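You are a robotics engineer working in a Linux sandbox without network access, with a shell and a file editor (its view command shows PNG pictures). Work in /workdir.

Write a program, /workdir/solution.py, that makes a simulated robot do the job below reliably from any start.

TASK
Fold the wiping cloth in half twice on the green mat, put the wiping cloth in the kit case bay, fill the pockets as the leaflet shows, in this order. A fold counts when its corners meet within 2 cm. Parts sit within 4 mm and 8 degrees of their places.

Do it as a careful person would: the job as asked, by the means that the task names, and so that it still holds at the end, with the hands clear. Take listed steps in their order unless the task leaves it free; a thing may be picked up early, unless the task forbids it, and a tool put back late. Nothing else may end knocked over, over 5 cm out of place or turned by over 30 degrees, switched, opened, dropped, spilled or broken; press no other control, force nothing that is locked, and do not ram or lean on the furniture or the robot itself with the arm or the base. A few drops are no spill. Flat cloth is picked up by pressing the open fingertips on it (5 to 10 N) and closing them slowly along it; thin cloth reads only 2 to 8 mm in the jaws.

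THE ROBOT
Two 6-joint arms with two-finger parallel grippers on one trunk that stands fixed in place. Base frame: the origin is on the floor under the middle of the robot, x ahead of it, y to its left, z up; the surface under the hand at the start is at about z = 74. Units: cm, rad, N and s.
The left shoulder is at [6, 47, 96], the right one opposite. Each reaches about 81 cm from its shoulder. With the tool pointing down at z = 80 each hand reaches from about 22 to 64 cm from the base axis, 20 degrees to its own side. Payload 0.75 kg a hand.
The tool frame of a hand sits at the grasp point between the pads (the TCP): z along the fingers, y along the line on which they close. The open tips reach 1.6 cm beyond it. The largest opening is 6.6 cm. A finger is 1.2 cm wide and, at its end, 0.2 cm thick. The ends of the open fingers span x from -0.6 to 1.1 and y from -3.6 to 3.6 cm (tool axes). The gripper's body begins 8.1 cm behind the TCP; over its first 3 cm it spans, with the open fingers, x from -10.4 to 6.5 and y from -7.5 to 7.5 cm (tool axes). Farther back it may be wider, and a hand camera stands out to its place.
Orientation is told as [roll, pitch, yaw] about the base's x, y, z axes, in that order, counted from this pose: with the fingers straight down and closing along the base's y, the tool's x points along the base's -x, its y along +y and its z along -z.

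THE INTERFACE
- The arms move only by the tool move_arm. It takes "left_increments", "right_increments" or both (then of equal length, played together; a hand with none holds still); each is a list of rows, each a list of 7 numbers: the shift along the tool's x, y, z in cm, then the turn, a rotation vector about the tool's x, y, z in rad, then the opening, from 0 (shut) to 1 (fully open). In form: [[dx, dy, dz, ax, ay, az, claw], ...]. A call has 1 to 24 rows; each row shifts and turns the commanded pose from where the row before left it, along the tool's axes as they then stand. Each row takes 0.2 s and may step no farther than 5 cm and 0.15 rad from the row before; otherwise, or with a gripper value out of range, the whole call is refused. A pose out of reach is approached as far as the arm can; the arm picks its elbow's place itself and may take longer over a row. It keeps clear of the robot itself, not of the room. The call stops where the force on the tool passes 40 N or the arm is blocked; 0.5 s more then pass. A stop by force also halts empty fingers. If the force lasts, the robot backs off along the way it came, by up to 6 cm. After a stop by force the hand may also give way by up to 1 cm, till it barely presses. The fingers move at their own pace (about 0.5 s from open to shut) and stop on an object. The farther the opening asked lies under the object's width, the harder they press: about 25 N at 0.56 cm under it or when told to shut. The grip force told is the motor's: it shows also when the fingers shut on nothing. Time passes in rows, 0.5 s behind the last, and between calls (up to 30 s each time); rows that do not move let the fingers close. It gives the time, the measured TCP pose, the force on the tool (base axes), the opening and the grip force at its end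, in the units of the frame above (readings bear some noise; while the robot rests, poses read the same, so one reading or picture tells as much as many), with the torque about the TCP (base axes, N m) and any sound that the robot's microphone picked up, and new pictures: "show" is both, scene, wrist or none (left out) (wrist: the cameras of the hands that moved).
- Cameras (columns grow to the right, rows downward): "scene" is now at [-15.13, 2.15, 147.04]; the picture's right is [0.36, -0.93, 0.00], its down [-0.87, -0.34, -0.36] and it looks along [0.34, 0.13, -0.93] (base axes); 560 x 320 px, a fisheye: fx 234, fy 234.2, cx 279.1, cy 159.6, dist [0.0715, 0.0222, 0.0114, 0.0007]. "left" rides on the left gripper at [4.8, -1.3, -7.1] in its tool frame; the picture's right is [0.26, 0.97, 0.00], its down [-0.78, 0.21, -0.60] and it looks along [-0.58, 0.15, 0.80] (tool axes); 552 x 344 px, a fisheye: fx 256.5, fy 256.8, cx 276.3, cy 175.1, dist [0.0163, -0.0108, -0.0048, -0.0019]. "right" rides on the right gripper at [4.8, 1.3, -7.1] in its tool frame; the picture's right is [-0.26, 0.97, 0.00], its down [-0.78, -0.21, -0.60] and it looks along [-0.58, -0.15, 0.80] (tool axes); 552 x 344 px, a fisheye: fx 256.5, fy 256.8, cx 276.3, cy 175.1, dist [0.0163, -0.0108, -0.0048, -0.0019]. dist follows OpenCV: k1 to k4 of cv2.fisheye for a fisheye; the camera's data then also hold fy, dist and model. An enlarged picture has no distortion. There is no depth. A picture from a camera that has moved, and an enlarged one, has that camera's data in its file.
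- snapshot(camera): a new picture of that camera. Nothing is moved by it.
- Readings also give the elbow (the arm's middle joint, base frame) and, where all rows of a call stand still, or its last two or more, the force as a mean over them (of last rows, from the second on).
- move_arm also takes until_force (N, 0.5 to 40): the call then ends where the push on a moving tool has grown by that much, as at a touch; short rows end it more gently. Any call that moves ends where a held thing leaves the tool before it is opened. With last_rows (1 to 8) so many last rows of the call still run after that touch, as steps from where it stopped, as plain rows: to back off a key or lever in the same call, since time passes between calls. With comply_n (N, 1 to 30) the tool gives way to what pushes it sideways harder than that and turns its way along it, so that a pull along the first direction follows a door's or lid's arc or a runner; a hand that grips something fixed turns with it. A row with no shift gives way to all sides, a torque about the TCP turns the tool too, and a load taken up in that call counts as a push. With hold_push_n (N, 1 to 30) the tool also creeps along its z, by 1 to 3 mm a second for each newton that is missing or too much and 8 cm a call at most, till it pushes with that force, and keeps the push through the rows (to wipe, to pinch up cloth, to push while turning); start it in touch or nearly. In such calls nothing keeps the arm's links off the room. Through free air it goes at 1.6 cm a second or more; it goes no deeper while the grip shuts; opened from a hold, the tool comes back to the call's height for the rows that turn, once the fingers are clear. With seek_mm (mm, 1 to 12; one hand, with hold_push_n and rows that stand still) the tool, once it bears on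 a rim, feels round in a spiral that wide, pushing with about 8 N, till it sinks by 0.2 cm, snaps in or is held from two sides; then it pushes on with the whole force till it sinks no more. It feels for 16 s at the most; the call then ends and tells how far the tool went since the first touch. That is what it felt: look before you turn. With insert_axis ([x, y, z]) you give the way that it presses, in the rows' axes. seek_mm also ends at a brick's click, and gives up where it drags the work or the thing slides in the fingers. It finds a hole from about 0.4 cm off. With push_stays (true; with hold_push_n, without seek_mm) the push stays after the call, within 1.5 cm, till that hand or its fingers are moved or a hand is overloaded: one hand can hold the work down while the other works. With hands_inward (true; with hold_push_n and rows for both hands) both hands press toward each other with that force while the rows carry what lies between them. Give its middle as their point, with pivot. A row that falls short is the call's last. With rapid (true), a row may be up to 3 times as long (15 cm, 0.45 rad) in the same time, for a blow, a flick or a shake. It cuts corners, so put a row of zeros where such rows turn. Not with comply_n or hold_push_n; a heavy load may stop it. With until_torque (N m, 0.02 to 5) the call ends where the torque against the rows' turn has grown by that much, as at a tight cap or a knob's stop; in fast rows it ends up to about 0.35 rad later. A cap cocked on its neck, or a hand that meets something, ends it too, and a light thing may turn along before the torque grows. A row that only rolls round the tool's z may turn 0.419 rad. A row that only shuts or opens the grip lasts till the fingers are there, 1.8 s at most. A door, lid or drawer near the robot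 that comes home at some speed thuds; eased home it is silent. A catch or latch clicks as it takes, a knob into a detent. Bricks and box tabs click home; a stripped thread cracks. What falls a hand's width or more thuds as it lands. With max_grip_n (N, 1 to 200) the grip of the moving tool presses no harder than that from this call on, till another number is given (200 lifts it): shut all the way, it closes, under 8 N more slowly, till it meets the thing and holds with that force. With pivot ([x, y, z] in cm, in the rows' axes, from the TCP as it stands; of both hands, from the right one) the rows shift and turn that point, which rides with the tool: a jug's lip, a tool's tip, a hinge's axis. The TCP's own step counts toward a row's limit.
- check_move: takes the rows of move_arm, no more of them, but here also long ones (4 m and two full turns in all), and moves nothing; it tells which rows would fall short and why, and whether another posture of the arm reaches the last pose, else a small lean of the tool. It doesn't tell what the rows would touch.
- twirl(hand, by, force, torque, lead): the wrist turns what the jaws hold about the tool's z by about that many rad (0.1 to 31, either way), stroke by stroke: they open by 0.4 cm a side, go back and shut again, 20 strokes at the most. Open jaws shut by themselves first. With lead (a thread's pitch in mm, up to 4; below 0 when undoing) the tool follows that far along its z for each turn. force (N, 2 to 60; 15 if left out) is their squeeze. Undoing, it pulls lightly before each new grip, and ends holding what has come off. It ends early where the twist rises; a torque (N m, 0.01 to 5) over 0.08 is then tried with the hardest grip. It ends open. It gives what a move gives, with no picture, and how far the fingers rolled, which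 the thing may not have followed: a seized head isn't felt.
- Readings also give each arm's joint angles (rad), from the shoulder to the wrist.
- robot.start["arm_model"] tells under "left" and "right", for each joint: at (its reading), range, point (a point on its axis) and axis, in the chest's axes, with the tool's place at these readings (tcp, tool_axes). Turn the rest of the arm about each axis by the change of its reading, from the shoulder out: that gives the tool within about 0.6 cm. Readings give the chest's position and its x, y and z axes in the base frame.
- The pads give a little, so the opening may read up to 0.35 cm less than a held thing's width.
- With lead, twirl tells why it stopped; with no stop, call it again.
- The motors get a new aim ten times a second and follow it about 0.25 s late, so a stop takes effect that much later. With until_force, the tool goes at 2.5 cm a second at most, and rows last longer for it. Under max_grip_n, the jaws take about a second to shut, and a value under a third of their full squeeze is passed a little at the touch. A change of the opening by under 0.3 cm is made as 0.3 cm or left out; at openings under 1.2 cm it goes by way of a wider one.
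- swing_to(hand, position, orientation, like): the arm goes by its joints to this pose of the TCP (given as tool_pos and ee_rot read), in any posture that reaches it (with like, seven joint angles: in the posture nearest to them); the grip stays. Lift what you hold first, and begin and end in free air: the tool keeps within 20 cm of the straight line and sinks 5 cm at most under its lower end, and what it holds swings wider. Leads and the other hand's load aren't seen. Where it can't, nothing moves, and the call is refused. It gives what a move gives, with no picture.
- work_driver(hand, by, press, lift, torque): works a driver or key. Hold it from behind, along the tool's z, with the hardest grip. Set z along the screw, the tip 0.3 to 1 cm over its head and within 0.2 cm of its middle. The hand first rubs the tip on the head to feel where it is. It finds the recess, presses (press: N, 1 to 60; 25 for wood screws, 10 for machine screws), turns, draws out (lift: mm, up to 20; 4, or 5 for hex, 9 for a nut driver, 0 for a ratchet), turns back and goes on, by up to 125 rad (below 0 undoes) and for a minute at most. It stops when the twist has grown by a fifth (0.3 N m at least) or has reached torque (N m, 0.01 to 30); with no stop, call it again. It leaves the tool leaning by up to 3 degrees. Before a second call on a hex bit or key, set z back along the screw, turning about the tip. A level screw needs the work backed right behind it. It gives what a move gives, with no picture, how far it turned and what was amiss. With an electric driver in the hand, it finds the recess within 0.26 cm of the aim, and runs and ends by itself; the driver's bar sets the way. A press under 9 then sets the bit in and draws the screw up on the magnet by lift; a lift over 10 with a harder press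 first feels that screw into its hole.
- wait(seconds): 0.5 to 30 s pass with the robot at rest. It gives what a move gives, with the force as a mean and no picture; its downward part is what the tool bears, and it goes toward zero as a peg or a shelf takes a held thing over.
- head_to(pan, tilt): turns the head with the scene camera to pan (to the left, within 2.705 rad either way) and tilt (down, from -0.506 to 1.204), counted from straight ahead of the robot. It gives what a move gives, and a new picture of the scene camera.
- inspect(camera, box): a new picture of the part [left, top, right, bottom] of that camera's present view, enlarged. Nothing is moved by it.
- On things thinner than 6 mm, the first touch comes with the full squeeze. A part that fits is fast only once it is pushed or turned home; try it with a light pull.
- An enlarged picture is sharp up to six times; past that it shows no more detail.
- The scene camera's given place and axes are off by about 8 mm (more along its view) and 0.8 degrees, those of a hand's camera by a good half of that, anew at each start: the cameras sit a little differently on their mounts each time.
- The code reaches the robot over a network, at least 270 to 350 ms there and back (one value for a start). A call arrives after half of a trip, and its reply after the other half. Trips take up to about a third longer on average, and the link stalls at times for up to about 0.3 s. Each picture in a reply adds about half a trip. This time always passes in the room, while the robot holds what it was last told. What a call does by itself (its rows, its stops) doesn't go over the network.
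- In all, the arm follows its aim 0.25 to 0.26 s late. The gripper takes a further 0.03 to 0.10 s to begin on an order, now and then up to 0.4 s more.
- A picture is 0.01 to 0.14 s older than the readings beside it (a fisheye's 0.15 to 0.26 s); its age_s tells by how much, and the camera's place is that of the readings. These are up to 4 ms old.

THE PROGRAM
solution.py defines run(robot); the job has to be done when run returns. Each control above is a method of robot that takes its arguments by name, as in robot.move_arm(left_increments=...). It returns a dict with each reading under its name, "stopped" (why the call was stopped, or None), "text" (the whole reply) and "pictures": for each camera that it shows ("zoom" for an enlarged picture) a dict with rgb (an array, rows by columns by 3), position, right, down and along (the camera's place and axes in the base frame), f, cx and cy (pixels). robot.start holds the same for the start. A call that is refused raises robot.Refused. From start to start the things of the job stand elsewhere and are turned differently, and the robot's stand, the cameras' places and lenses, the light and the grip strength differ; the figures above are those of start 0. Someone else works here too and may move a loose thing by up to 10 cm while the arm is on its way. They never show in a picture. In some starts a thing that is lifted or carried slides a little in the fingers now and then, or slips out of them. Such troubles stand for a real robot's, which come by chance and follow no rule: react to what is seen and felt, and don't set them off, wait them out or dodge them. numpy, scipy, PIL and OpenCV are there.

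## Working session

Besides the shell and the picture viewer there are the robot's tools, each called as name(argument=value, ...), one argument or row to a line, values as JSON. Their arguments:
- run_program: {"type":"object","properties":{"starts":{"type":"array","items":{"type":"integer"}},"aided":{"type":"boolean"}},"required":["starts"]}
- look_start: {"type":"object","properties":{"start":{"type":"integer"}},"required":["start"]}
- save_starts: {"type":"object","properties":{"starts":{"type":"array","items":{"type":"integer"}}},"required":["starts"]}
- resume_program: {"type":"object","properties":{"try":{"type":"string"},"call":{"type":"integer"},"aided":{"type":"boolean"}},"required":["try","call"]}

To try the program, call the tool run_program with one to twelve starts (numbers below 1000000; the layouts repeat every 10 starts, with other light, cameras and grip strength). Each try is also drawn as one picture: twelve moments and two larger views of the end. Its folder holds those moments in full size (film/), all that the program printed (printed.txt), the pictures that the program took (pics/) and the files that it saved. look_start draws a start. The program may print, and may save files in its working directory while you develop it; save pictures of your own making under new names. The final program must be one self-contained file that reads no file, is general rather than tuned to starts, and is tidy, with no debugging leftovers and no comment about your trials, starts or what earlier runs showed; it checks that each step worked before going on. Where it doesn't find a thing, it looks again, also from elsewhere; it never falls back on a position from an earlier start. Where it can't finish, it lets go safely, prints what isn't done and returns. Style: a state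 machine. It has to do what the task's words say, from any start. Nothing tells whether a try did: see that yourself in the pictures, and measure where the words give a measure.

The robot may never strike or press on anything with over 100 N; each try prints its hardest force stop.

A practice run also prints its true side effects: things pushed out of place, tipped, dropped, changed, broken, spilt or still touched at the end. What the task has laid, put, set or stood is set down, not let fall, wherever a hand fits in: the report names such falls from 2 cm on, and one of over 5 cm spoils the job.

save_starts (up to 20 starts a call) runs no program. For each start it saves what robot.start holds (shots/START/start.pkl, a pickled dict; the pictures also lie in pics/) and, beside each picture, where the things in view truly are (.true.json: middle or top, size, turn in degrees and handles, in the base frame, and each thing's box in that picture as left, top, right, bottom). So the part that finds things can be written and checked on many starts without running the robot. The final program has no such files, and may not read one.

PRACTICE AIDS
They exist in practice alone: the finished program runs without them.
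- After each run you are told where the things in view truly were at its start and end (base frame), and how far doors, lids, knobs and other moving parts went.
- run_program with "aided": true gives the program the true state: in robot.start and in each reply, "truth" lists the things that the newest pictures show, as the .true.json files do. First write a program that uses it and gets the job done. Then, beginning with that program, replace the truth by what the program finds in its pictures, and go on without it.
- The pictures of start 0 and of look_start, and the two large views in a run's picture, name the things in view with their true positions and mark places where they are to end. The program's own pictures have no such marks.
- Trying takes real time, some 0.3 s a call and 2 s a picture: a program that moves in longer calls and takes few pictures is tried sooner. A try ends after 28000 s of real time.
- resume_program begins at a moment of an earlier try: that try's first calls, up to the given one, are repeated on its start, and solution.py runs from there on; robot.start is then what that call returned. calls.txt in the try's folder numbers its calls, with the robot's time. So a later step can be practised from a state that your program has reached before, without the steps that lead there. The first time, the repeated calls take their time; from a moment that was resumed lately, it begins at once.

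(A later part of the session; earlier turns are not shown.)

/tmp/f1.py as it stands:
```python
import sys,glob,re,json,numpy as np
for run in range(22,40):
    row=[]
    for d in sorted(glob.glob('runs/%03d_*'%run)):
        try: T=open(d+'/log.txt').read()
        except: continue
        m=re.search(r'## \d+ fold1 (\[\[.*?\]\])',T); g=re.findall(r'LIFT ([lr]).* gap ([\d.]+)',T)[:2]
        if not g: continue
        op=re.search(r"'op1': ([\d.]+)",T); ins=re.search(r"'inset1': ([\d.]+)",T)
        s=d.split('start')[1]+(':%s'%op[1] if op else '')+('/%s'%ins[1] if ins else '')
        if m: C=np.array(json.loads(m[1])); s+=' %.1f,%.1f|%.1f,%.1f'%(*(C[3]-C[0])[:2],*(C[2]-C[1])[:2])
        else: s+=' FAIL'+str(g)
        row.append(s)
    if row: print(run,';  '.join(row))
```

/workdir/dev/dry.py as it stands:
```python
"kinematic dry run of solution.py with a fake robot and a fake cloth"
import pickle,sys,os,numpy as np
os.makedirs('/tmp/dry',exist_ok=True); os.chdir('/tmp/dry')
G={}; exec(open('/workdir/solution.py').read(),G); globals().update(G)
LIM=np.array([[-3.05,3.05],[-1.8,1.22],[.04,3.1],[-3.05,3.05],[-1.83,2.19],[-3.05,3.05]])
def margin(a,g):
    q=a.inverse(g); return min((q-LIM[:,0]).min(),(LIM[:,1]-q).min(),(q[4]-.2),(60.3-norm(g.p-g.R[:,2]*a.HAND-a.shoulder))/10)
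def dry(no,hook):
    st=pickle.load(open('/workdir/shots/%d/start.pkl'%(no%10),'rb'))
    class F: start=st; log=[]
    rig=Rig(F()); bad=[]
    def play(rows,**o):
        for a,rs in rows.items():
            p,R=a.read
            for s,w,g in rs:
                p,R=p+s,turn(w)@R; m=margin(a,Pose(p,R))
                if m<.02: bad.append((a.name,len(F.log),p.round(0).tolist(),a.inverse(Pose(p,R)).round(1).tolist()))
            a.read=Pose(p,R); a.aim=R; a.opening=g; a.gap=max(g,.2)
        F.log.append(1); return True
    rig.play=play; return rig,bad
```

```bash
cd /workdir; cat src/40_cloth.py; cat dev/base.py dev/f1.py dev/spy.py dev/build.sh
```

```text
# ---------------------------------------------------------------- seeing the cloth

class Cloth:
    """The cloth's outline as the scene camera shows it."""

    STEP = 0.15

    def __init__(self, rig, centre, span=50.0, height=0.2):
        self.view = rig.zoom(rectangle(at(centre, TABLE), 0, span, span))
        grid = level_grid(at(centre, TABLE + height), 0, span, span, self.STEP)
        mask = sample(yellow_mask(self.view).astype(np.float32), self.view.project(grid)) > 0.5
        self.points = grid[largest(ndimage.binary_opening(mask, iterations=2))] * [1, 1, 0]
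        self.area = len(self.points) * self.STEP ** 2
        if self.area < 30:
            raise Trouble("the cloth is not in view")
        middle, sides, angle = cv2.minAreaRect(self.points[:, :2].astype(np.float32))
        self.centre = at(middle, 0)
        self.length, self.width = max(sides), min(sides)
        self.yaw = np.radians(angle) + (np.pi / 2 if sides[1] > sides[0] else 0)

    def axis(self, direction):
        """The direction along the cloth's sides that is nearest to this one."""
        return toward(heading(direction) + wrap(self.yaw - heading(direction), np.pi / 2))

    def corner(self, direction):
        return self.points[np.argmax(self.points @ direction)]

    def edge(self, point, direction):
        """Where the line through this point leaves the cloth in this direction."""
        offsets = self.points - point
        return point + direction * (offsets[abs(offsets @ left_of(direction)) < 0.6] @ direction).max()


# ---------------------------------------------------------------- handling cloth

def park(rig, arms=None):
    rig.move({arm: [arm.upright([34, 33 * arm.side, 98], -0.9 * arm.side)] for arm in arms or rig.arms})


def withdraw(rig, arms):
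    """Takes the hands up and outward, then out of the scene camera's way."""
    rig.move({arm: [arm.reaching(at(arm.tip + [1, 4 * arm.side, 0], 90), arm.pose.R)] for arm in arms})
    park(rig, arms)


def press_on(rig, goals, opening, force, plumb=False):
    """Lowers the fingertips onto the cloth and presses them on it."""
    for height, step in ((6, 3.0), (2.2, 2.0), (1.2, 0.5), (0.4, 0.4)):
        rig.move({arm: [raised(goal, height)] for arm, goal in goals.items()}, step, still=1, opening=opening)
    push = dict(hold_push_n=force, **(downward(goals) if plumb else {}))
    rig.grip(goals, [opening] * 8, **push)
    return push


def closing_gaps(opening, last=0.0):
    return [*np.linspace(opening, 1.3, int((opening - 1.3) / 0.45) + 1), last, last, last]


def pinch(rig, plans, force, plumb=False):
    """Presses the open fingers on the cloth and closes them along it, by each arm's (pose, opening) steps."""
    opening = next(iter(plans.values()))[0][1]
    push = press_on(rig, {arm: plan[0][0] for arm, plan in plans.items()}, opening, force, plumb)
    for _ in range(4):
        if rig.follow(plans, **push):
            break
        plans = {arm: plan[min(sum(gap > arm.gap for _, gap in plan[1:]), len(plan) - 3):]
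                 for arm, plan in plans.items()}


def edge_pinch_plan(edge, inward, R, opening, thickness, most, margin=0.9, last=0.0):
    """Steps in which one finger stays on the cloth while the other sweeps its edge in along the mat."""
    pinned = at(edge, TABLE) + inward * (opening - margin)
    plan = []
    for gap in closing_gaps(opening, last):
        angle = min(np.arcsin(min(thickness / max(gap, 1.3), 1)), most)
        height = (max(gap, 0.5) / 2 + 0.2) * np.sin(angle) + 0.5 * abs(R[2, 0])
        plan.append((tipped(pinned - inward * gap / 2 * np.cos(angle) + UP * height, tilt(inward, angle) @ R), gap))
    return plan


def across(arm, tips, closing, least=0.0, facing=1):
    """The tool's turn with a level closing line, leaned inward about that line as far as the reach needs."""
    inward = left_of(closing) * -np.sign(left_of(closing)[1]) * arm.side
    R = rz(heading(inward * facing)) @ TOOL_DOWN
    return tilt(inward, arm.lean_for([tip + UP * height for tip in tips for height in (0, 5)], R, inward, least)) @ R


def let_go(rig, shifts, openings):
    """Opens the fingers step by step, each hand shifting by half of its opening along its direction."""
    rig.play({arm: [(direction * step / 2, STILL, opening) for step, opening in zip(np.diff([0, *openings]), openings)]
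              for arm, direction in shifts.items()})


def slide(rig, holds, centre, goal, angle, thickness, stretch=0.04):
    """Slides the cloth under a shut fingertip of each hand, turning it about its centre."""
    steps = np.linspace(0, 1, int(max(abs(angle) * 12, norm((goal - centre)[:2])) / 1.2) + 3)
    plans = {}
    for arm, hold in holds.items():
        tips = [at(centre + (goal - centre) * t + rz(angle * t) @ (hold - centre) * (1 + stretch * min(1, 4 * t)),
                   TABLE + thickness) for t in steps]
        out = toward(arm.bearing(tips[-1]))
        turns = [rz(arm.bearing(tips[-1]) + angle * (t - 1) * OPT['spin'] - 0.8) @ TOOL_DOWN for t in steps]
        lean = arm.lean_for(tips, turns[-1], out)
        plans[arm] = [(tipped(tip, tilt(out, max(lean * t, arm.lean_for([tip], R, out))) @ R), 0.0) for t, tip, R in zip(steps, tips, turns)]
        plans[arm] += plans[arm][-1:]
    press_on(rig, {arm: plan[0][0] for arm, plan in plans.items()}, 0.0, 4)
    rig.follow(plans, hold_push_n=4)
    rig.move({arm: [raised(arm.pose, 10)] for arm in holds}, step=2)
    withdraw(rig, holds)


def downward(arms):
    """The option that makes the hands press straight down, however they lean."""
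    return dict(insert_axis=[float(v) for v in unit(sum(arm.aim.T @ -UP for arm in arms))])


def frame_of(cloth):
    """The middle of the cloth's corners, the direction of its sides that run ahead, and their length."""
    ahead = cloth.axis(AHEAD)
    corners = np.array([cloth.corner(ahead * a + left_of(ahead) * b) for a, b in ((1, 1), (1, -1), (-1, -1), (-1, 1))])
    sides = corners[:2] - corners[:1:-1]
    if cloth.width > 0.8 * cloth.length:
        return corners.mean(0), unit(unit(corners[:2] - corners[2:]).sum(0)), norm(corners - corners.mean(0)).mean() * np.sqrt(2)
    return corners.mean(0), unit(sides.sum(0)), norm(sides).mean()


def laying_path(drop, low):
    """Stations (way back, height, share of the final lean) that lay down a cloth hanging by this much."""
    return [(0, drop + 0.9, 0), (5, drop - 2.4, 0.2), (drop / 2 + 3, drop / 2, 0.7), (drop + 1, low + 1.5, 1), (drop + 3, low, 1)]


def pinch_plan(spot, R, opening=4.4):
    return [(tipped(at(spot, TABLE + 0.15 + 0.5 * abs(R[2, 0])), R), gap) for gap in closing_gaps(opening)]


def fold_by_hanging(rig, cloth, goal):
    """Lifts the cloth by the middle of its sides, so that its halves hang together, and lays it down so."""
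    centre, ahead, length = frame_of(cloth)
    offsets = {arm: left_of(ahead) * arm.side * (length / 2 - 1.9) for arm in rig.arms}
    turns = {arm: across(arm, [at(centre + offsets[arm], TABLE)], ahead) for arm in rig.arms}
    pinch(rig, {arm: pinch_plan(centre + offsets[arm], turns[arm], OPT['op1']) for arm in rig.arms}, OPT['f1'], True)

    def go(*stations, **options):
        rig.move({arm: [arm.reaching(at(point + rz(-heading(ahead) * turned) @ offsets[arm] * 0.99, TABLE + height),
                                     tilt(AHEAD, lean * 0.4) @ rz(-heading(ahead) * turned) @ turns[arm])
                        for point, height, turned, lean in stations] for arm in rig.arms}, **options)

    go((centre, 7, 0, 0), step=1.5, still=1)
    state(rig, 'LIFT')
    if min(arm.gap for arm in rig.arms) < 0.1:
        return False
    drop = length / 2 - 1.7
    begin = goal + AHEAD * 11.25
    end = begin - AHEAD * (drop + 3)
    go((centre, drop + 4, 0, 0), step=2)
    go(*[(centre + (begin - centre) * t, drop + 4, t, 0) for t in (0.25, 0.5, 0.75, 1)], step=2, still=3)
    go(*[(begin - AHEAD * back, height, 1, lean) for back, height, lean in laying_path(drop, 1.1)], step=1.2, still=1)
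    let_go(rig, {arm: -AHEAD for arm in rig.arms}, (1.5, 2.6, 2.6))
    go((end - AHEAD * 3.2, 2.6, 1, 1), (end - AHEAD * 4.2, 10, 1, 1), step=1.2)
    withdraw(rig, rig.arms)
    return True


def fold_over_finger(rig, cloth, goal):
    """Hangs the strip over a finger at its open side and from a pinch at its spine, and lays it down so."""
    centre, ahead, length = frame_of(cloth)
    left, right = rig.arms
    aside = left_of(ahead)
    spot = cloth.edge(centre, aside) - aside * OPT['inset']
    shovel(rig, cloth.edge(centre + ahead * OPT['shift'], -aside), -aside)
    R = across(left, [at(spot, TABLE)], ahead, 0.17)
    pinch(rig, {left: pinch_plan(spot, R)}, 7, True)
    offsets = {arm: at(arm.tip - centre, 0) for arm in rig.arms}
    note('offsets', *[rz(-heading(ahead)) @ o for o in offsets.values()]); look(rig, 'pinched', centre, 40)
    drops = {left: length / 2 - 1.7, right: length / 2 - OPT['dr']}

    def pose(arm, point, height, turned=1, lean=0.0, flat=1.0):
        tip = at(point + rz(-heading(ahead) * turned) @ offsets[arm] * OPT['taut'], TABLE + height)
        if arm is left:
            return arm.reaching(tip, tilt(AHEAD, lean * 0.4) @ rz(-heading(ahead) * turned) @ R)
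        slope = min(OPT['air'], 0.8 + 0.1 * height)
        return tipped(tip, rz(heading(ahead) * (1 - turned)) @ tilt(LEFT, slope) @ rz(lean * OPT['roll']) @ TOOL_DOWN)

    rig.move({arm: [pose(arm, centre, 3, 0), pose(arm, centre, 7, 0)] for arm in rig.arms}, step=1.5, still=1)
    state(rig, 'LIFT'); look(rig, 'lift2', centre, 36)
    if min(arm.gap for arm in rig.arms) < 0.1:
        return False
    begin = goal + AHEAD * 11.25
    rig.move({arm: [pose(arm, centre + (begin - centre) * t, drop + 4, t) for t in (0, 0.25, 0.5, 0.75, 1)]
              for arm, drop in drops.items()}, step=2, still=3)
    look(rig, 'hang', begin + AHEAD * 8, 40)
    lows = {left: 1.3, right: OPT['low']}
    rig.move({arm: [pose(arm, begin - AHEAD * back, height, 1, lean) for back, height, lean in laying_path(drop, lows[arm])]
              for arm, drop in drops.items()}, step=1.2, still=1)
    look(rig, 'laid', goal, 30); note('tip', right.tip)
    closing = right.pose.R[:, 1]
    let_go(rig, {right: closing * np.sign(closing[2]) * OPT['keep']}, (1.5, 2.4, 2.4))
    held = right.pose
    rig.move({right: [Pose(held.p - LEFT * 4.5 + UP * 1.2, held.R), Pose(held.p - LEFT * 5.5 + UP * 9, held.R)]}, step=1.0)
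    look(rig, 'out', goal, 30)
    end = begin - AHEAD * (drops[left] + 3)
    let_go(rig, {left: -AHEAD}, (1.5, 2.6, 2.6))
    rig.move({left: [pose(left, end - AHEAD * 3.2, 2.8, 1, 1), pose(left, end - AHEAD * 4.2, 10, 1, 1)]}, step=1.2)
    withdraw(rig, rig.arms)
    return True


def twist(rig, centre, goal, angle):
    """Turns and shifts the folded cloth under the open fingertips of the nearer hand."""
    arm = rig.left if centre[1] + goal[1] > 0 else rig.right
    steps = np.linspace(0, 1, int(max(abs(angle) / 0.1, norm((goal - centre)[:2]))) + 3)
    plan = []
    for t in [*steps, 1]:
        tip = at(centre + (goal - centre) * t, TABLE + 0.7)
        R = rz(arm.bearing(goal) + angle * (t - 0.5)) @ TOOL_DOWN
        out = unit(at(R[:, 0], 0)) * np.sign(R[:, 0] @ (tip - arm.shoulder))
        plan.append((tipped(tip, tilt(out, arm.lean_for([tip], R, out)) @ R), FULL_GAP))
    rig.move({arm: [raised(plan[0][0], 14)]}, opening=FULL_GAP)
    press_on(rig, {arm: plan[0][0]}, FULL_GAP, 5)
    rig.follow({arm: plan}, hold_push_n=5)
    rig.move({arm: [raised(arm.pose, 10)]}, step=2)
    withdraw(rig, [arm])


def shovel(rig, edge, out):
    """Slips a finger of the right hand under the cloth's edge, while the left hand holds the cloth down, and shuts."""
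    arm = rig.right
    spot = at(edge - out * OPT['pin'], TABLE + 0.7)
    pin = tipped(spot, across(rig.left, [spot], left_of(out), 0.68))

    def pose(depth, height, gap=FULL_GAP, aside=0.0):
        lean = 0.8 + (OPT['ramp'] - 0.8) * gap / FULL_GAP
        lower = out * np.cos(lean) - UP * np.sin(lean)
        return tipped(at(edge - out * depth + left_of(out) * aside, TABLE + height) - lower * (gap / 2 + 0.2),
                      tilt(-out, lean) @ rz(heading(left_of(out))) @ TOOL_DOWN)

    rig.move({rig.left: [raised(pin, 12)]}, opening=0)
    push = press_on(rig, {rig.left: pin}, 0.0, 5, True)
    rig.grip([rig.left], [0.0] * 2, **push, push_stays=True)
    rig.move({arm: [arm.reaching(at(edge + out * 10, 90), tilt(-out, 0.65) @ rz(heading(left_of(out))) @ TOOL_DOWN), pose(-2, 8)]}, opening=FULL_GAP)
    for height, step in ((2.2, 2.0), (1.2, 0.5), (0.3, 0.4)):
        rig.move({arm: [pose(-1.5, height)]}, step, still=1)
    down = dict(hold_push_n=OPT['down'], insert_axis=[float(v) for v in arm.aim.T @ -UP])
    rig.grip([arm], [FULL_GAP] * 6, **down)
    low = lambda: rz(-heading(-out)) @ (arm.tip + arm.pose.R[:, 1] * -np.sign(arm.pose.R[2, 1]) * (arm.gap / 2 + 0.2) - edge)
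    note('down', low(), arm.force); look(rig, 'down3', edge, 20)
    depths = np.linspace(-1.5, OPT['under'], 13)
    rig.follow({arm: [(pose(depth, 0, aside=OPT['saw'] * np.sin(k * np.pi / 3)), FULL_GAP) for k, depth in enumerate(depths)] + [(pose(depths[-1], 0), FULL_GAP)]}, **down)
    note('under', low()); look(rig, 'under3', edge, 20); rig.snapshot(arm)
    depth = low()[0]
    rig.follow({arm: [(pose(depth, 0.1 * (FULL_GAP - gap), gap), gap) for gap in closing_gaps(FULL_GAP)]})
    note('shut', low(), arm.gap); look(rig, 'shut3', edge, 20)
    rig.move({rig.left: [raised(rig.left.pose, 5), Pose(rig.left.pose.p + UP * 8 - out * 6, rig.left.pose.R)]}, step=2)


def draw_into_bay(rig, cloth, bay, entry, half):
    """Takes the folded cloth by its spine and draws it over the case's rim, so that it never hangs."""
    arm = rig.right
    out = cloth.axis(entry)
    edge = cloth.edge(cloth.centre, out)
    R = rz(heading(left_of(out))) @ TOOL_DOWN
    shovel(rig, edge, out)
    withdraw(rig, [rig.left])
    hold = at(arm.tip, 0)
    depth = 2.0
    line = at(bay, 0)
    rim, end = line - entry * half, line + entry * (min(half - 0.6, 9.3) - depth)
    angle = wrap(heading(entry) - heading(out))

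    def pose(point, height, turned=1, lead=0.7):
        return arm.reaching(at(point, TABLE + height), rz(angle * turned) @ tilt(out, -lead) @ R)

    rig.move({arm: [pose(hold + out * 1.0, 4, 0, 0.78)]}, step=1, still=1)
    state(rig, 'LIFT', [arm]); look(rig, 'lift3', hold - out * 4, 30)
    lead = 0.35
    high = 9.0
    rig.move({arm: [pose(rim - entry * 13, 6.5), pose(rim - entry * 5, high)]}, step=1.2, still=1)
    rig.settle({arm: pose(rim - entry * 5, high)}, 0.5); look(rig, 'rim3', rim - entry * 8, 36)
    rig.move({arm: [pose(rim + entry * 3, high), pose(rim + entry * 8, high - 2)]}, step=1.2, still=1); look(rig, 'half3', rim, 36)
    rig.move({arm: [pose(end - entry * 3, 4.3, 1, lead), pose(end, 3.0, 1, lead)]}, step=1.2, still=1); look(rig, 'in3', bay, 36)
    rig.move({arm: [pose(end, 1.7, 1, lead)]}, step=1, still=1)
    let_go(rig, {arm: STILL}, (1.8, 2.8, 2.8))
    rig.move({arm: [pose(end + entry * 1.8, 6, 1, lead), pose(end + entry * 1.8, 14, 1, lead)]}, step=1.2)
    rig.move({arm: [arm.upright([25, -55, 102], 0)]})
OPT={}
def survey(rig):
    rig.move({a:[a.upright([30,45*a.side,106],0)] for a in rig.arms})
    rig.aim_head(0,0.8)
    sc=rig.zoom(rectangle(np.array([46,4,74.]),0,56,62)); mat=find_mat(sc); V=[]
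    for dx,dy,z,yaw,lean in ((-14,16,100,0,0),(-16,16,89,0,0),(-6,16,92,.7,.55),(0,17,92,2.6,0),(0,26,97,2.0,0),(-14,17,89,1.5,0)):
        rig.move({a:[a.upright(at(mat,z)+[dx,dy*a.side,0],-yaw*a.side,lean)] for a in rig.arms},still=3)
        V+=[(a,rig.snapshot(a)) for a in rig.arms]
    mat,ag=calibrate_arms(rig,mat,V); ag2=calibrate_scene(rig,mat,sc)
    note('mat',mat*[1,1,57.3],ag,ag2,'rise',rig.left.rise,'dq',*[np.degrees(a.error[6:]) for a in rig.arms])
    pickle.dump((mat,rig.scene_error,[(a.error,a.rise) for a in rig.arms]),open('cal.pkl','wb'))
    return mat
def spread(C):
    D=norm(C[:,None]-C[None]); E=norm((C[:,None]-C[None])[...,:2])
    return 'pairs %s diag %s xy %.1f'%(np.array([D[0,3],D[1,2],D[0,1],D[2,3]]).round(1),np.array([D[0,2],D[1,3]]).round(1),E.max())
def tell(rig,tag):
    t=TRUTH['wiping cloth']; C=np.array(t['own_corners'])
    note('##',len(rig.robot.log),tag,t['own_corners'],t['lies_open'],t['top_z'],spread(C)); return C
def look(rig,tag,c,w=40):
    rig.zoom(rectangle(at(c,75),0,w,w)); return tell(rig,tag)
def rel(C,yaw=0): return ((C-at(C.mean(0),74))@rz(yaw)).round(1).tolist()
def true_bay():
    B=np.array(TRUTH['kit case bay']['top']); k=(B-TRUTH['kit case']['centre'])*[1,1,0]; ax=unit(left_of(k))
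    to=min([ax,-ax,unit(k),-unit(k)],key=lambda x:abs(wrap(heading(x)+1.571))); return B,to,12.2 if abs(to@ax)>.5 else 9.7
def first(rig,mat,Y):
    park(rig); c=Cloth(rig,mat,54); tell(rig,'start'); note('seen',c.centre,c.length,c.width,c.area)
    goal=np.array([42.,(Y+c.centre[1])/2,0])
    if not fold_by_hanging(rig,c,goal): return
    c=Cloth(rig,goal,44); C=tell(rig,'fold1'); note('MISS1',(C[3]-C[0])[:2].round(1),(C[2]-C[1])[:2].round(1))
    y=c.axis(LEFT); x=-left_of(y); goal=np.array([42.8,Y,0])
    slide(rig,{a:c.centre+y*a.side*OPT['arm']+x*a.side*OPT['leadin'] for a in rig.arms},c.centre,goal,-heading(y)-.1,.3)
    c=Cloth(rig,goal,44); C=tell(rig,'turned'); note('MISS1',(C[3]-C[0])[:2].round(1),(C[2]-C[1])[:2].round(1),'len',norm(C[0]-C[1]).round(1),norm(C[2]-C[3]).round(1),heading(c.axis(AHEAD)).round(2))
    return c
def second(rig,c,mat):
    p=np.array([41.,c.centre[1],0])
    if not fold_over_finger(rig,c,p): return
    c=Cloth(rig,p,32,.4); C=tell(rig,'fold2'); note('MISS2',rel(C),spread(C)); return c if c.length<21 else None
def third(rig,c):
    B,to,half=true_bay(); goal=at(B-to*(half+26.3),0)
    goal+=left_of(to)*(np.clip(goal[0],35,47)-goal[0])
    twist(rig,c.centre,goal,wrap(heading(to)-heading(c.axis(-AHEAD))))
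    c=Cloth(rig,goal,32,.4); C=tell(rig,'twisted'); note('MISST',rel(C,heading(to)),spread(C),wrap(heading(to)-heading(c.axis(to))).round(2),(c.centre-goal).round(1))
    B,to,half=true_bay()
    draw_into_bay(rig,c,B,to,half); C=look(rig,'bay',B,36); note('MISS3',rel(C,heading(to)),spread(C),TRUTH['wiping cloth']['lies_open'],'case',(true_bay()[0]-B).round(1))
def main(robot):
    rig=Rig(robot); mat=survey(rig); v=NO//10%100%12; Y=[12.5,6,6,4,9,6,6,10.5,6,4][NO%10]
    F=dict(air=[1.0,1.35][v%2],low=[1.6,2.4][v//2%2],roll=[0,0,.6][v//4],keep=[1,0,1][v//4],f1=[6,9,12][v%3],op1=4.4)
    T=dict(pin=5,under=2.8,saw=0,ramp=1.05,down=3)
    OPT.update(F,**T,spin=1,arm=12,leadin=2,inset=2.0,shift=0.6,dr=.5,taut=1); note('VAR',F)
    c=first(rig,mat,Y); c=c and second(rig,c,mat)


import os, pickle, time, traceback
np.set_printoptions(precision=2, suppress=True, linewidth=220)
_out = []
def note(*a):
    if not _out: _out.append(open('log.txt', 'w', buffering=1))
    print(*a, file=_out[0])
TRUTH = {}
NO = int(os.getcwd().split('start')[-1].split('_')[0]) if 'start' in os.getcwd() else 0
class Spy:
    def __init__(s, robot):
        s._r = robot; s.start = robot.start; s.Refused = robot.Refused; s.log = []; s._upd(robot.start); s.t0 = time.time()
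        pickle.dump(robot.start, open('start.pkl', 'wb'))
    def _upd(s, r):
        for t in r.get('truth') or []: TRUTH[t['name']] = t
    def __getattr__(s, name):
        def f(**kw):
            t = time.time(); r = getattr(s._r, name)(**kw); s._upd(r)
            s.log.append(dict(n=len(s.log) + 1, name=name, kw=kw, wall=time.time() - t, r={k: v for k, v in r.items() if k != 'pictures'},
                              pics={c: {a: b for a, b in p.items() if a != 'rgb'} for c, p in (r.get('pictures') or {}).items()}))
            if r.get('stopped') or 'out of reach' in r['text']:
                note('   !!', len(s.log), name, r.get('stopped'), [l for l in r['text'].split('\n') if 'out of reach' in l])
            return r
        return f
    def save(s): pickle.dump(s.log, open('log.pkl', 'wb'))
def state(rig, tag, arms=None):
    for a in arms or rig.arms:
        P = a.pose
        note(len(rig.robot.log), tag, a.name[0], P.p, 'tilt', np.degrees(P.R[:2, 2]).round(1), 'F', a.force, 'Tx %.2f' % (P.R.T @ a.torque)[0], 'gap', a.gap, a.squeeze)
def run(robot):
    spy = Spy(robot)
    try: main(spy)
    except Exception: note(traceback.format_exc()); print(traceback.format_exc()[-600:])
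    finally: spy.save(); note('wall', time.time() - spy.t0)
#!/bin/bash
cd /workdir; cat src/[1-8]*.py dev/spy.py "$@" > solution.py; python3 -m py_compile solution.py && echo built
```

```bash
cd /workdir; cat src/30_mat.py; sed -n '/def fold_over/,/^def twist/p' dev/old_cloth_031.py
```

```text
# ---------------------------------------------------------------- colours and edges

def shares(view):
    """Red, green and blue as shares of each pixel's brightness."""
    return np.moveaxis(view.rgb / (view.rgb.sum(-1, keepdims=True) + 30), -1, 0)


def greenness(view):
    red, green, _ = shares(view)
    return 3 * (green - red)


def yellow_mask(view):
    red, green, blue = shares(view)
    return (green - blue > 0.17) & (red - green > -0.02) & (red - green < 0.16)


def blue_mask(view):
    red, green, blue = shares(view)
    return (blue - green > 0.08) & (blue - red > 0.15)


def largest(mask):
    labels, count = ndimage.label(mask)
    return labels == 1 + np.argmax(np.bincount(labels.ravel())[1:]) if count else mask


def pixels_of(mask):
    return np.argwhere(mask)[:, ::-1].astype(float)


def polygon_edges(corners, count):
    """Points along the sides of a level, anticlockwise polygon, with the sides' directions."""
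    corners = np.asarray(corners, float)
    sides = np.roll(corners, -1, 0) - corners
    steps = (np.arange(count) + 0.5) / count
    points = corners[:, None] + sides[:, None] * steps[None, :, None]
    return points.reshape(-1, 3), np.repeat(unit(sides), count, 0)


def rectangle(centre, yaw, length, width):
    signs = np.array([[-1, -1, 0], [1, -1, 0], [1, 1, 0], [-1, 1, 0]]) / 2
    return centre + (signs * [length, width, 0]) @ rz(yaw).T


def level_grid(centre, yaw, length, width, step):
    """A level grid of points round the centre."""
    along, across = np.meshgrid(np.arange(-length / 2, length / 2, step), np.arange(-width / 2, width / 2, step),
                                indexing="ij")
    return centre + along[..., None] * toward(yaw) + across[..., None] * toward(yaw + np.pi / 2)


def trace_edges(view, image, hidden, points, tangents, reach, least):
    """Looks across a model outline for the steepest inward rise of the image.

    Returns the edge pixels, their inward normals and which of them were found."""
    pixels = view.project(points)
    normals = unit(view.project(points + 0.05 * tangents) - pixels)[:, ::-1] * [1, -1]
    inward = view.project(points + 0.05 * np.cross(UP, tangents)) - pixels
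    normals *= np.sign((inward * normals).sum(1))[:, None]
    offsets = np.arange(-reach - 2, reach + 2.1, 0.5)
    grid = pixels[:, None] + normals[:, None] * offsets[None, :, None]
    slope = 2 * ndimage.gaussian_filter1d(sample(image, grid), 2, axis=1, order=1)
    slope[ndimage.maximum_filter1d(sample(hidden.astype(np.float32), grid, 1.0), 11, axis=1) > 0] = 0
    best = np.clip(slope.argmax(1), 1, len(offsets) - 2)
    before, peak, after = (slope[np.arange(len(points)), best + k] for k in (-1, 0, 1))
    ahead = unit(points - view.pose.p) @ view.pose.R[:, 2] > 0.3
    found = ahead & (peak > least) & (before > 0) & (after > 0) & (peak >= np.maximum(before, after))
    offset = offsets[best] + 0.25 * (before - after) / np.minimum(before - 2 * peak + after, -1e-9)
    return pixels + normals * offset[:, None], normals, found


# ---------------------------------------------------------------- the mat, and calibration on it

def mat_outline(mat):
    return polygon_edges(rectangle(at(mat, TABLE), mat[2], MAT_SIDE, MAT_SIDE), 50)


def mat_layers(view):
    """The image in which the mat's edge rises, and the mask of what may cover that edge."""
    return greenness(view), (view.rgb.max(-1) < 55) | yellow_mask(view) | blue_mask(view)


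def find_mat(view):
    """The mat's middle and turn, roughly, or None."""
    green = ((greenness(view) > 0.3) & ~blue_mask(view)).astype(np.float32)
    covered = np.maximum(green, yellow_mask(view))
    best, mat = 0.8, None
    for yaw in np.radians(np.arange(-44, 45, 2)):
        points = level_grid(np.array([46.0, 0.0, TABLE]), yaw, 90, 100, 0.5)
        score = cv2.blur(sample(covered, view.project(points)), (int(2 * MAT_SIDE),) * 2)
        if score.max() > best:
            best, mat = score.max(), np.r_[points.reshape(-1, 3)[score.argmax(), :2], yaw]
    return mat


def fit_to_mat(views, place, spread, reaches):
    """Fits unknowns so that the mat's outline falls on its edges in all the views.

    place(unknowns) gives the mat and the views' poses. Returns the unknowns and the share of edges that agree."""
    layers = [mat_layers(view) for view in views]
    unknowns = np.zeros(len(spread))
    for reach in reaches:
        mat, poses = place(unknowns)
        traces = [trace_edges(view.placed(pose), *layer, *mat_outline(mat), reach, 0.05)
                  for view, pose, layer in zip(views, poses, layers)]

        def misses(scaled):
            mat, poses = place(scaled * spread)
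            points = mat_outline(mat)[0]
            return np.concatenate([((view.placed(pose).project(points[found]) - edges[found]) * normals[found]).sum(1)
                                   for view, pose, (edges, normals, found) in zip(views, poses, traces)])

        scale = max(0.7, reach / 6)
        soften = lambda miss: np.sign(miss) * scale * np.sqrt(np.log1p((miss / scale) ** 2))
        unknowns = spread * least_squares(lambda scaled: np.r_[soften(misses(scaled)), 2 * scaled],
                                          unknowns / spread, max_nfev=12).x
    miss = misses(unknowns / spread)
    return unknowns, (abs(miss) < 1.5).sum() / (len(views) * len(mat_outline(mat)[0]))


def calibrate_arms(rig, mat, views):
    """Finds the arms' errors and the mat's true place from (arm, view) pairs of the mat."""
    def place(unknowns):
        for k, arm in enumerate(rig.arms):
            arm.error, arm.rise = unknowns[4 + 12 * k:16 + 12 * k], unknowns[3]
        return mat + unknowns[:3], [arm.camera_at(arm.tool_in(view)) for arm, view in views]

    spread = np.r_[2.0, 2.0, 0.03, 0.25, Arm.SPREAD, Arm.SPREAD]
    unknowns, agreement = fit_to_mat([view for _, view in views], place, spread, (30, 16, 8, 4, 3))
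    return place(unknowns)[0], agreement


def calibrate_scene(rig, mat, view):
    """Finds the scene camera's error from one view of the mat."""
    def place(unknowns):
        rig.scene_error = unknowns
        return mat, [rig.corrected(view).pose]

    unknowns, agreement = fit_to_mat([view], place, np.array([1.5] * 3 + [0.03] * 3), (24, 10, 4, 3))
    place(unknowns)
    return agreement
def fold_over(rig, cloth, nearest):
    """Takes the far end of the strip, whose open side is on the right, and lays it on the near end."""
    ahead = cloth.axis(AHEAD)
    left = left_of(ahead)
    far, spine = cloth.corner(ahead - left), cloth.corner(ahead + left)
    insets = {rig.right: OPT['inset'], rig.left: (spine - far) @ left - OPT['spine']}
    edges = {arm: cloth.edge(far + left * inset, ahead) for arm, inset in insets.items()}
    turns = {arm: across(arm, [at(edge - ahead * 0.5, TABLE)], ahead, OPT['side'], OPT['facing']) for arm, edge in edges.items()}
    rig.move({arm: [arm.upright([36, 30 * arm.side, 98], 0.3 * arm.side * -OPT['facing'])] for arm in edges})
    rig.move({arm: [arm.reaching(at(edge - ahead * 6 + left * arm.side * 4, 88), turns[arm])] for arm, edge in edges.items()}, opening=OPT['op2'])
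    pinch(rig, {arm: edge_pinch_plan(edge, -ahead, turns[arm], OPT['op2'], OPT['thick2'], 0.08, last=OPT['last']) for arm, edge in edges.items()}, OPT['force2'])
    holds = {arm: at(arm.tip + left * arm.side * 0.2, 0) for arm in edges}
    note('depth', [round((edges[a] - holds[a]) @ ahead, 1) for a in edges])
    rig.move({arm: [raised(arm.pose, 5)] for arm in edges}, step=1.5, still=1)
    state(rig, 'LIFT', edges); look(rig, 'lift2', far + left * 8, 24)
    if min(arm.gap for arm in edges) < 0.1:
        return False
    # the holds as (along, across) from the far open corner, and where they are to end, from the near one
    ends = {arm: (OPT['hem'], (hold - far) @ left) for arm, hold in holds.items()}
    near, radius = at([nearest, far[1] - ahead[1] * 16], 0), 16.1 - OPT['hem']

    def go(near, ahead, *stations, **options):
        left = left_of(ahead)
        rig.move({arm: [arm.reaching(at(near + ahead * (along + back) + left * aside, TABLE + height),
                                     tilt(ahead, lean) @ across(arm, [at(near + ahead * along + left * aside, TABLE)], ahead, OPT['side'], OPT['facing']))
                        for back, height, lean in stations] for arm, (along, aside) in ends.items()}, **options)

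    lead = OPT['lead']
    go(near, AHEAD, (radius + 6, 9, 0), (radius + 3, radius - 0.3, 0), step=1.5, still=1)
    look(rig, 'top2', near + AHEAD * 10 + LEFT * 8, 32)
    go(near, AHEAD, (radius - 1, radius - 1, lead * 0.3), (radius - 4, radius - 3, lead * 0.5), step=1.5, still=1)
    seen = Cloth(rig, near + AHEAD * 6 + LEFT * 8, 30); tell(rig, 'up2')
    corner, other = seen.corner(-AHEAD - LEFT), seen.corner(-AHEAD + LEFT)
    ahead = -left_of(unit(other - corner)); ahead = rz(OPT['bias']) @ ahead
    note('shift', corner - near, 'yaw', round(heading(ahead), 2))
    near = corner + left_of(ahead) * OPT['dy']
    go(near, ahead, (4, 6.2, lead * 0.8), (1.2, 3.7, lead), step=1.5, still=1)
    go(near, ahead, (0.3, 2.6, lead), step=0.7, still=1)
    go(near, ahead, (0, 1.7, lead), step=0.5, still=1)
    look(rig, 'laid2', near + AHEAD * 8 + LEFT * 8, 28); note('tip', rig.right.tip - near)
    let_go(rig, {arm: ahead * OPT['back'] for arm in holds}, (1.5, 2.4, 2.4))
    go(near, ahead, (-1.5, 5, lead), (-2.2, 11.5, lead * 0.7), step=1.2)
    withdraw(rig, holds)
    return True


def smooth(rig, cloth):
    """Strokes the upper half flat: one fingertip toward the open corner, then the other along the hem."""
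    ahead = cloth.axis(AHEAD)
    left = left_of(ahead)
    corner = cloth.edge(cloth.centre, -ahead) + cloth.edge(cloth.centre, -left) - cloth.centre
    turns = {arm: across(arm, [at(cloth.centre, TABLE)], AHEAD, 0.76) for arm in rig.arms}

    def spot(arm, along, aside):
        return tipped(at(corner + ahead * along + left * aside, TABLE + 0.8), turns[arm])

    def stroke(arm, begin, end):
        count = int(norm(np.subtract(end, begin)) / 0.7) + 2
        return [(spot(arm, *point), 0.0) for point in [*np.linspace(begin, end, count), end]]

    force = OPT['iron']
    pin, begin, end = OPT['strokes']
    rig.move({arm: [arm.upright([36, 30 * arm.side, 98], -0.3 * arm.side)] for arm in rig.arms})
    rig.move({rig.left: [raised(spot(rig.left, pin[0], pin[1] + 4), 12)], rig.right: [raised(spot(rig.right, begin[0], begin[1] - 4), 12)]}, opening=0)
    press_on(rig, {rig.left: spot(rig.left, *pin), rig.right: spot(rig.right, *begin)}, 0.0, force)
    look(rig, 'iron0', cloth.centre, 28)
    rig.follow({rig.left: stroke(rig.left, pin, pin), rig.right: stroke(rig.right, begin, end)}, hold_push_n=force)
    look(rig, 'iron1', cloth.centre, 28)
    rig.move({rig.left: [raised(rig.left.pose, 8)]}, step=2)
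    press_on(rig, {rig.left: spot(rig.left, 2.2, 7)}, 0.0, force)
    rig.follow({rig.left: stroke(rig.left, (2.2, 7), (2.2, 16.5))}, hold_push_n=force)
    look(rig, 'iron2', cloth.centre, 28)
    rig.move({arm: [raised(arm.pose, 9)] for arm in rig.arms}, step=2)
    withdraw(rig, rig.arms)


def twist(rig, centre, goal, angle):
```

```bash
cd /workdir; sed -n '/def fold_by_hanging/,/^def twist/p' dev/old_cloth_034.py; cat dev/k.py; cat /tmp/sh.py; cat dev/pic.py
```

```text
def fold_by_hanging(rig, cloth, goal, insets, opening, force, side=0.0, lead=0.4, shift=0.0, first=0.0):
    """Lifts the cloth by the middle of its sides, so that its halves hang together, and lays it down so."""
    centre, ahead, length = frame_of(cloth)
    centre, left = centre + ahead * shift, left_of(ahead)
    if side:
        offsets = {arm: np.mean([cloth.edge(centre + ahead * k, left * arm.side) for k in (-6, 6)], 0) - centre - left * arm.side * inset for arm, inset in zip(rig.arms, insets)}
    else:
        offsets = {arm: left * arm.side * (length / 2 - inset) for arm, inset in zip(rig.arms, insets)}
    turns = {arm: across(arm, [at(centre + offsets[arm], TABLE)], ahead, side, -1 if side else 1) for arm in rig.arms}
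    if side:
        rig.move({arm: [arm.upright([38, 28 * arm.side, 97], 0.8 * arm.side)] for arm in rig.arms}, opening=opening)
        rig.move({arm: [arm.reaching(at(centre + offsets[arm] + left * arm.side * 3, 86), turns[arm])] for arm in rig.arms})
    plans = {arm: [(tipped(at(centre + offsets[arm], TABLE + 0.15 + 0.5 * side), turns[arm]), gap) for gap in closing_gaps(opening)] for arm in rig.arms}
    if first:
        pinch(rig, {rig.left: plans.pop(rig.left)}, force)
        rig.move({rig.left: [tipped(at(centre + offsets[rig.left] - left * 0.5, TABLE + first + 2), turns[rig.left])]}, step=1.5, still=1)
        look(rig, 'ruck2', centre, 36)
    pinch(rig, plans, force, bool(side))
    note('tips', *[rz(-heading(ahead)) @ (arm.tip - centre - offsets[arm]) for arm in rig.arms], 'length', length)
    if side: look(rig, 'pinched', centre, 36)

    def go(*stations, **options):
        rig.move({arm: [arm.reaching(at(point + rz(-heading(ahead) * turned) @ offsets[arm] * 0.99, TABLE + height),
                                     tilt(AHEAD, lean * lead) @ rz(-heading(ahead) * turned) @ turns[arm])
                        for point, height, turned, lean in stations] for arm in rig.arms}, **options)

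    go((centre, 7, 0, 0), step=1.5, still=1)
    state(rig, 'LIFT')
    if min(arm.gap for arm in rig.arms) < 0.1:
        return False
    drop = (length - opening) / 2 + 0.5
    loop = 16.65 - drop
    end = goal - AHEAD * (drop - 8.25)
    begin = end + AHEAD * (drop + 3)
    go((centre, drop + 4, 0, 0), step=2)
    go(*[(centre + (begin - centre) * t, drop + 4, t, 0) for t in (0.25, 0.5, 0.75, 1)], step=2, still=3)
    if side: look(rig, 'hang', begin + AHEAD * 8, 40)
    go((begin, drop + 0.9, 1, 0), (end + AHEAD * (drop - 2), drop - 2.4, 1, 0.2), (end + AHEAD * drop / 2, drop / 2, 1, 0.7),
       (end + AHEAD * 2, 2.6 + side, 1, 1), (end, 1.1 + 2 * side, 1, 1), step=1.2, still=1)
    if side: look(rig, 'laid', goal, 30)
    let_go(rig, {arm: -AHEAD for arm in rig.arms}, (1.5, 2.6, 2.6))
    go((end - AHEAD * (loop + 1), 2.6 + 2 * side, 1, 1), (end - AHEAD * (loop + 2), 10, 1, 1), step=1.2)
    withdraw(rig, rig.arms)
    return True


def twist(rig, centre, goal, angle):
exec(open('/workdir/dev/dry.py').read())
import json,glob,traceback
def fake(centre,l,w,yaw=0):
    c=Cloth0.__new__(Cloth0); c.points=level_grid(at(centre,0),yaw,l,w,.2).reshape(-1,3); c.centre=at(centre,0); c.length,c.width,c.yaw,c.area=l,w,yaw,l*w; return c
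Cloth0=Cloth; O=dict(OPT)
for no in range(10):
    T={t['name']:t for t in (lambda j:j if isinstance(j,list) else j['things'])(json.load(open(glob.glob('/workdir/shots/%d/pics/*scene*.true.json'%no)[0])))}
    if 'kit case bay' not in T: print('no bay',no); continue
    rig,bad=dry(no,None); G['TRUTH'].update(T); G['Rig']=lambda r:rig; G['note']=lambda *a:None; rig.zoom=rig.snapshot=lambda *a:None
    mat=np.array(T['green mat']['top']); G['survey']=lambda r:mat; C=np.array(T['wiping cloth']['own_corners'])
    for G["NO"] in [no+10*v for v in map(int,sys.argv[1:])]:
        n=[0]; rig.robot.log.clear(); G['OPT'].update(O)
        def cl(rig,c,*a):
            n[0]+=1; k=n[0]
            if k==1: return fake(C.mean(0),32.3,32.3,heading(C[2]-C[1]))
            if k==2: return fake(c,16,32.3)
            if k==3: cl.c=c; return fake(c,32.3,16)
            if G["OPT"].get("span"):
                if k==4: return fake(c,29,16)
                k-=1
            if k==4: return fake(c,16,16)
            return fake(c,16,16,heading(G['true_bay']()[1]))
        G['Cloth']=cl
        try: G['main'](None)
        except Exception: print(no,G['NO']," ".join(traceback.format_exc().split()[-40:])[-190:])
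        seen=set()
        for b in bad:
            if (b[0],b[1]//4) not in seen: print(G['NO'],b); seen.add((b[0],b[1]//4))
        bad.clear()
import sys,glob,re,json,numpy as np
for d in sorted(glob.glob('runs/'+sys.argv[1])):
    L=open(d+'/log.txt').read().split('\n'); out=[]
    var=[l for l in L if l.startswith('VAR')]
    print(d[5:],re.findall(r"'(op3|thick3|lean3|force3)': ([\d.]+)",var[0]) if var else '')
    for l in L:
        m=re.match(r'## \d+ (\S+) (\[\[.*\]\])',l)
        if m and m.group(1) in sys.argv[2:]:
            C=np.array(json.loads(m.group(2))); out.append('%s %s'%(m.group(1),' '.join('(%.1f %.1f %.1f)'%tuple(C[i]-C[1]) for i in (2,3,0))))
    for o in out: print('    ',o)
"pic.py out cols size RUNGLOB tag...: montage of the zooms logged under these tags"
import sys,glob,re
exec(open('/workdir/dev/load.py').read()); sys.path.insert(0,'/workdir/dev'); from mont import mont
F=[]
for g in sys.argv[4].split(','):
  for d in sorted(glob.glob('/workdir/runs/'+g)):
    r=Run(os.path.basename(d)); T={m[1]:int(m[0]) for m in re.findall(r'## (\d+) (\w+)',open(d+'/log.txt').read())}
    for t in sys.argv[5:]:
        t,_,o=t.partition('@'); ks=[k for k,p in enumerate(r.pics) if p[0]['n']==T.get(t)]
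        if ks: F.append(r.pics[ks[0]+int(o or 0)][3])
mont(F,sys.argv[1],int(sys.argv[2]),int(sys.argv[3]))
```

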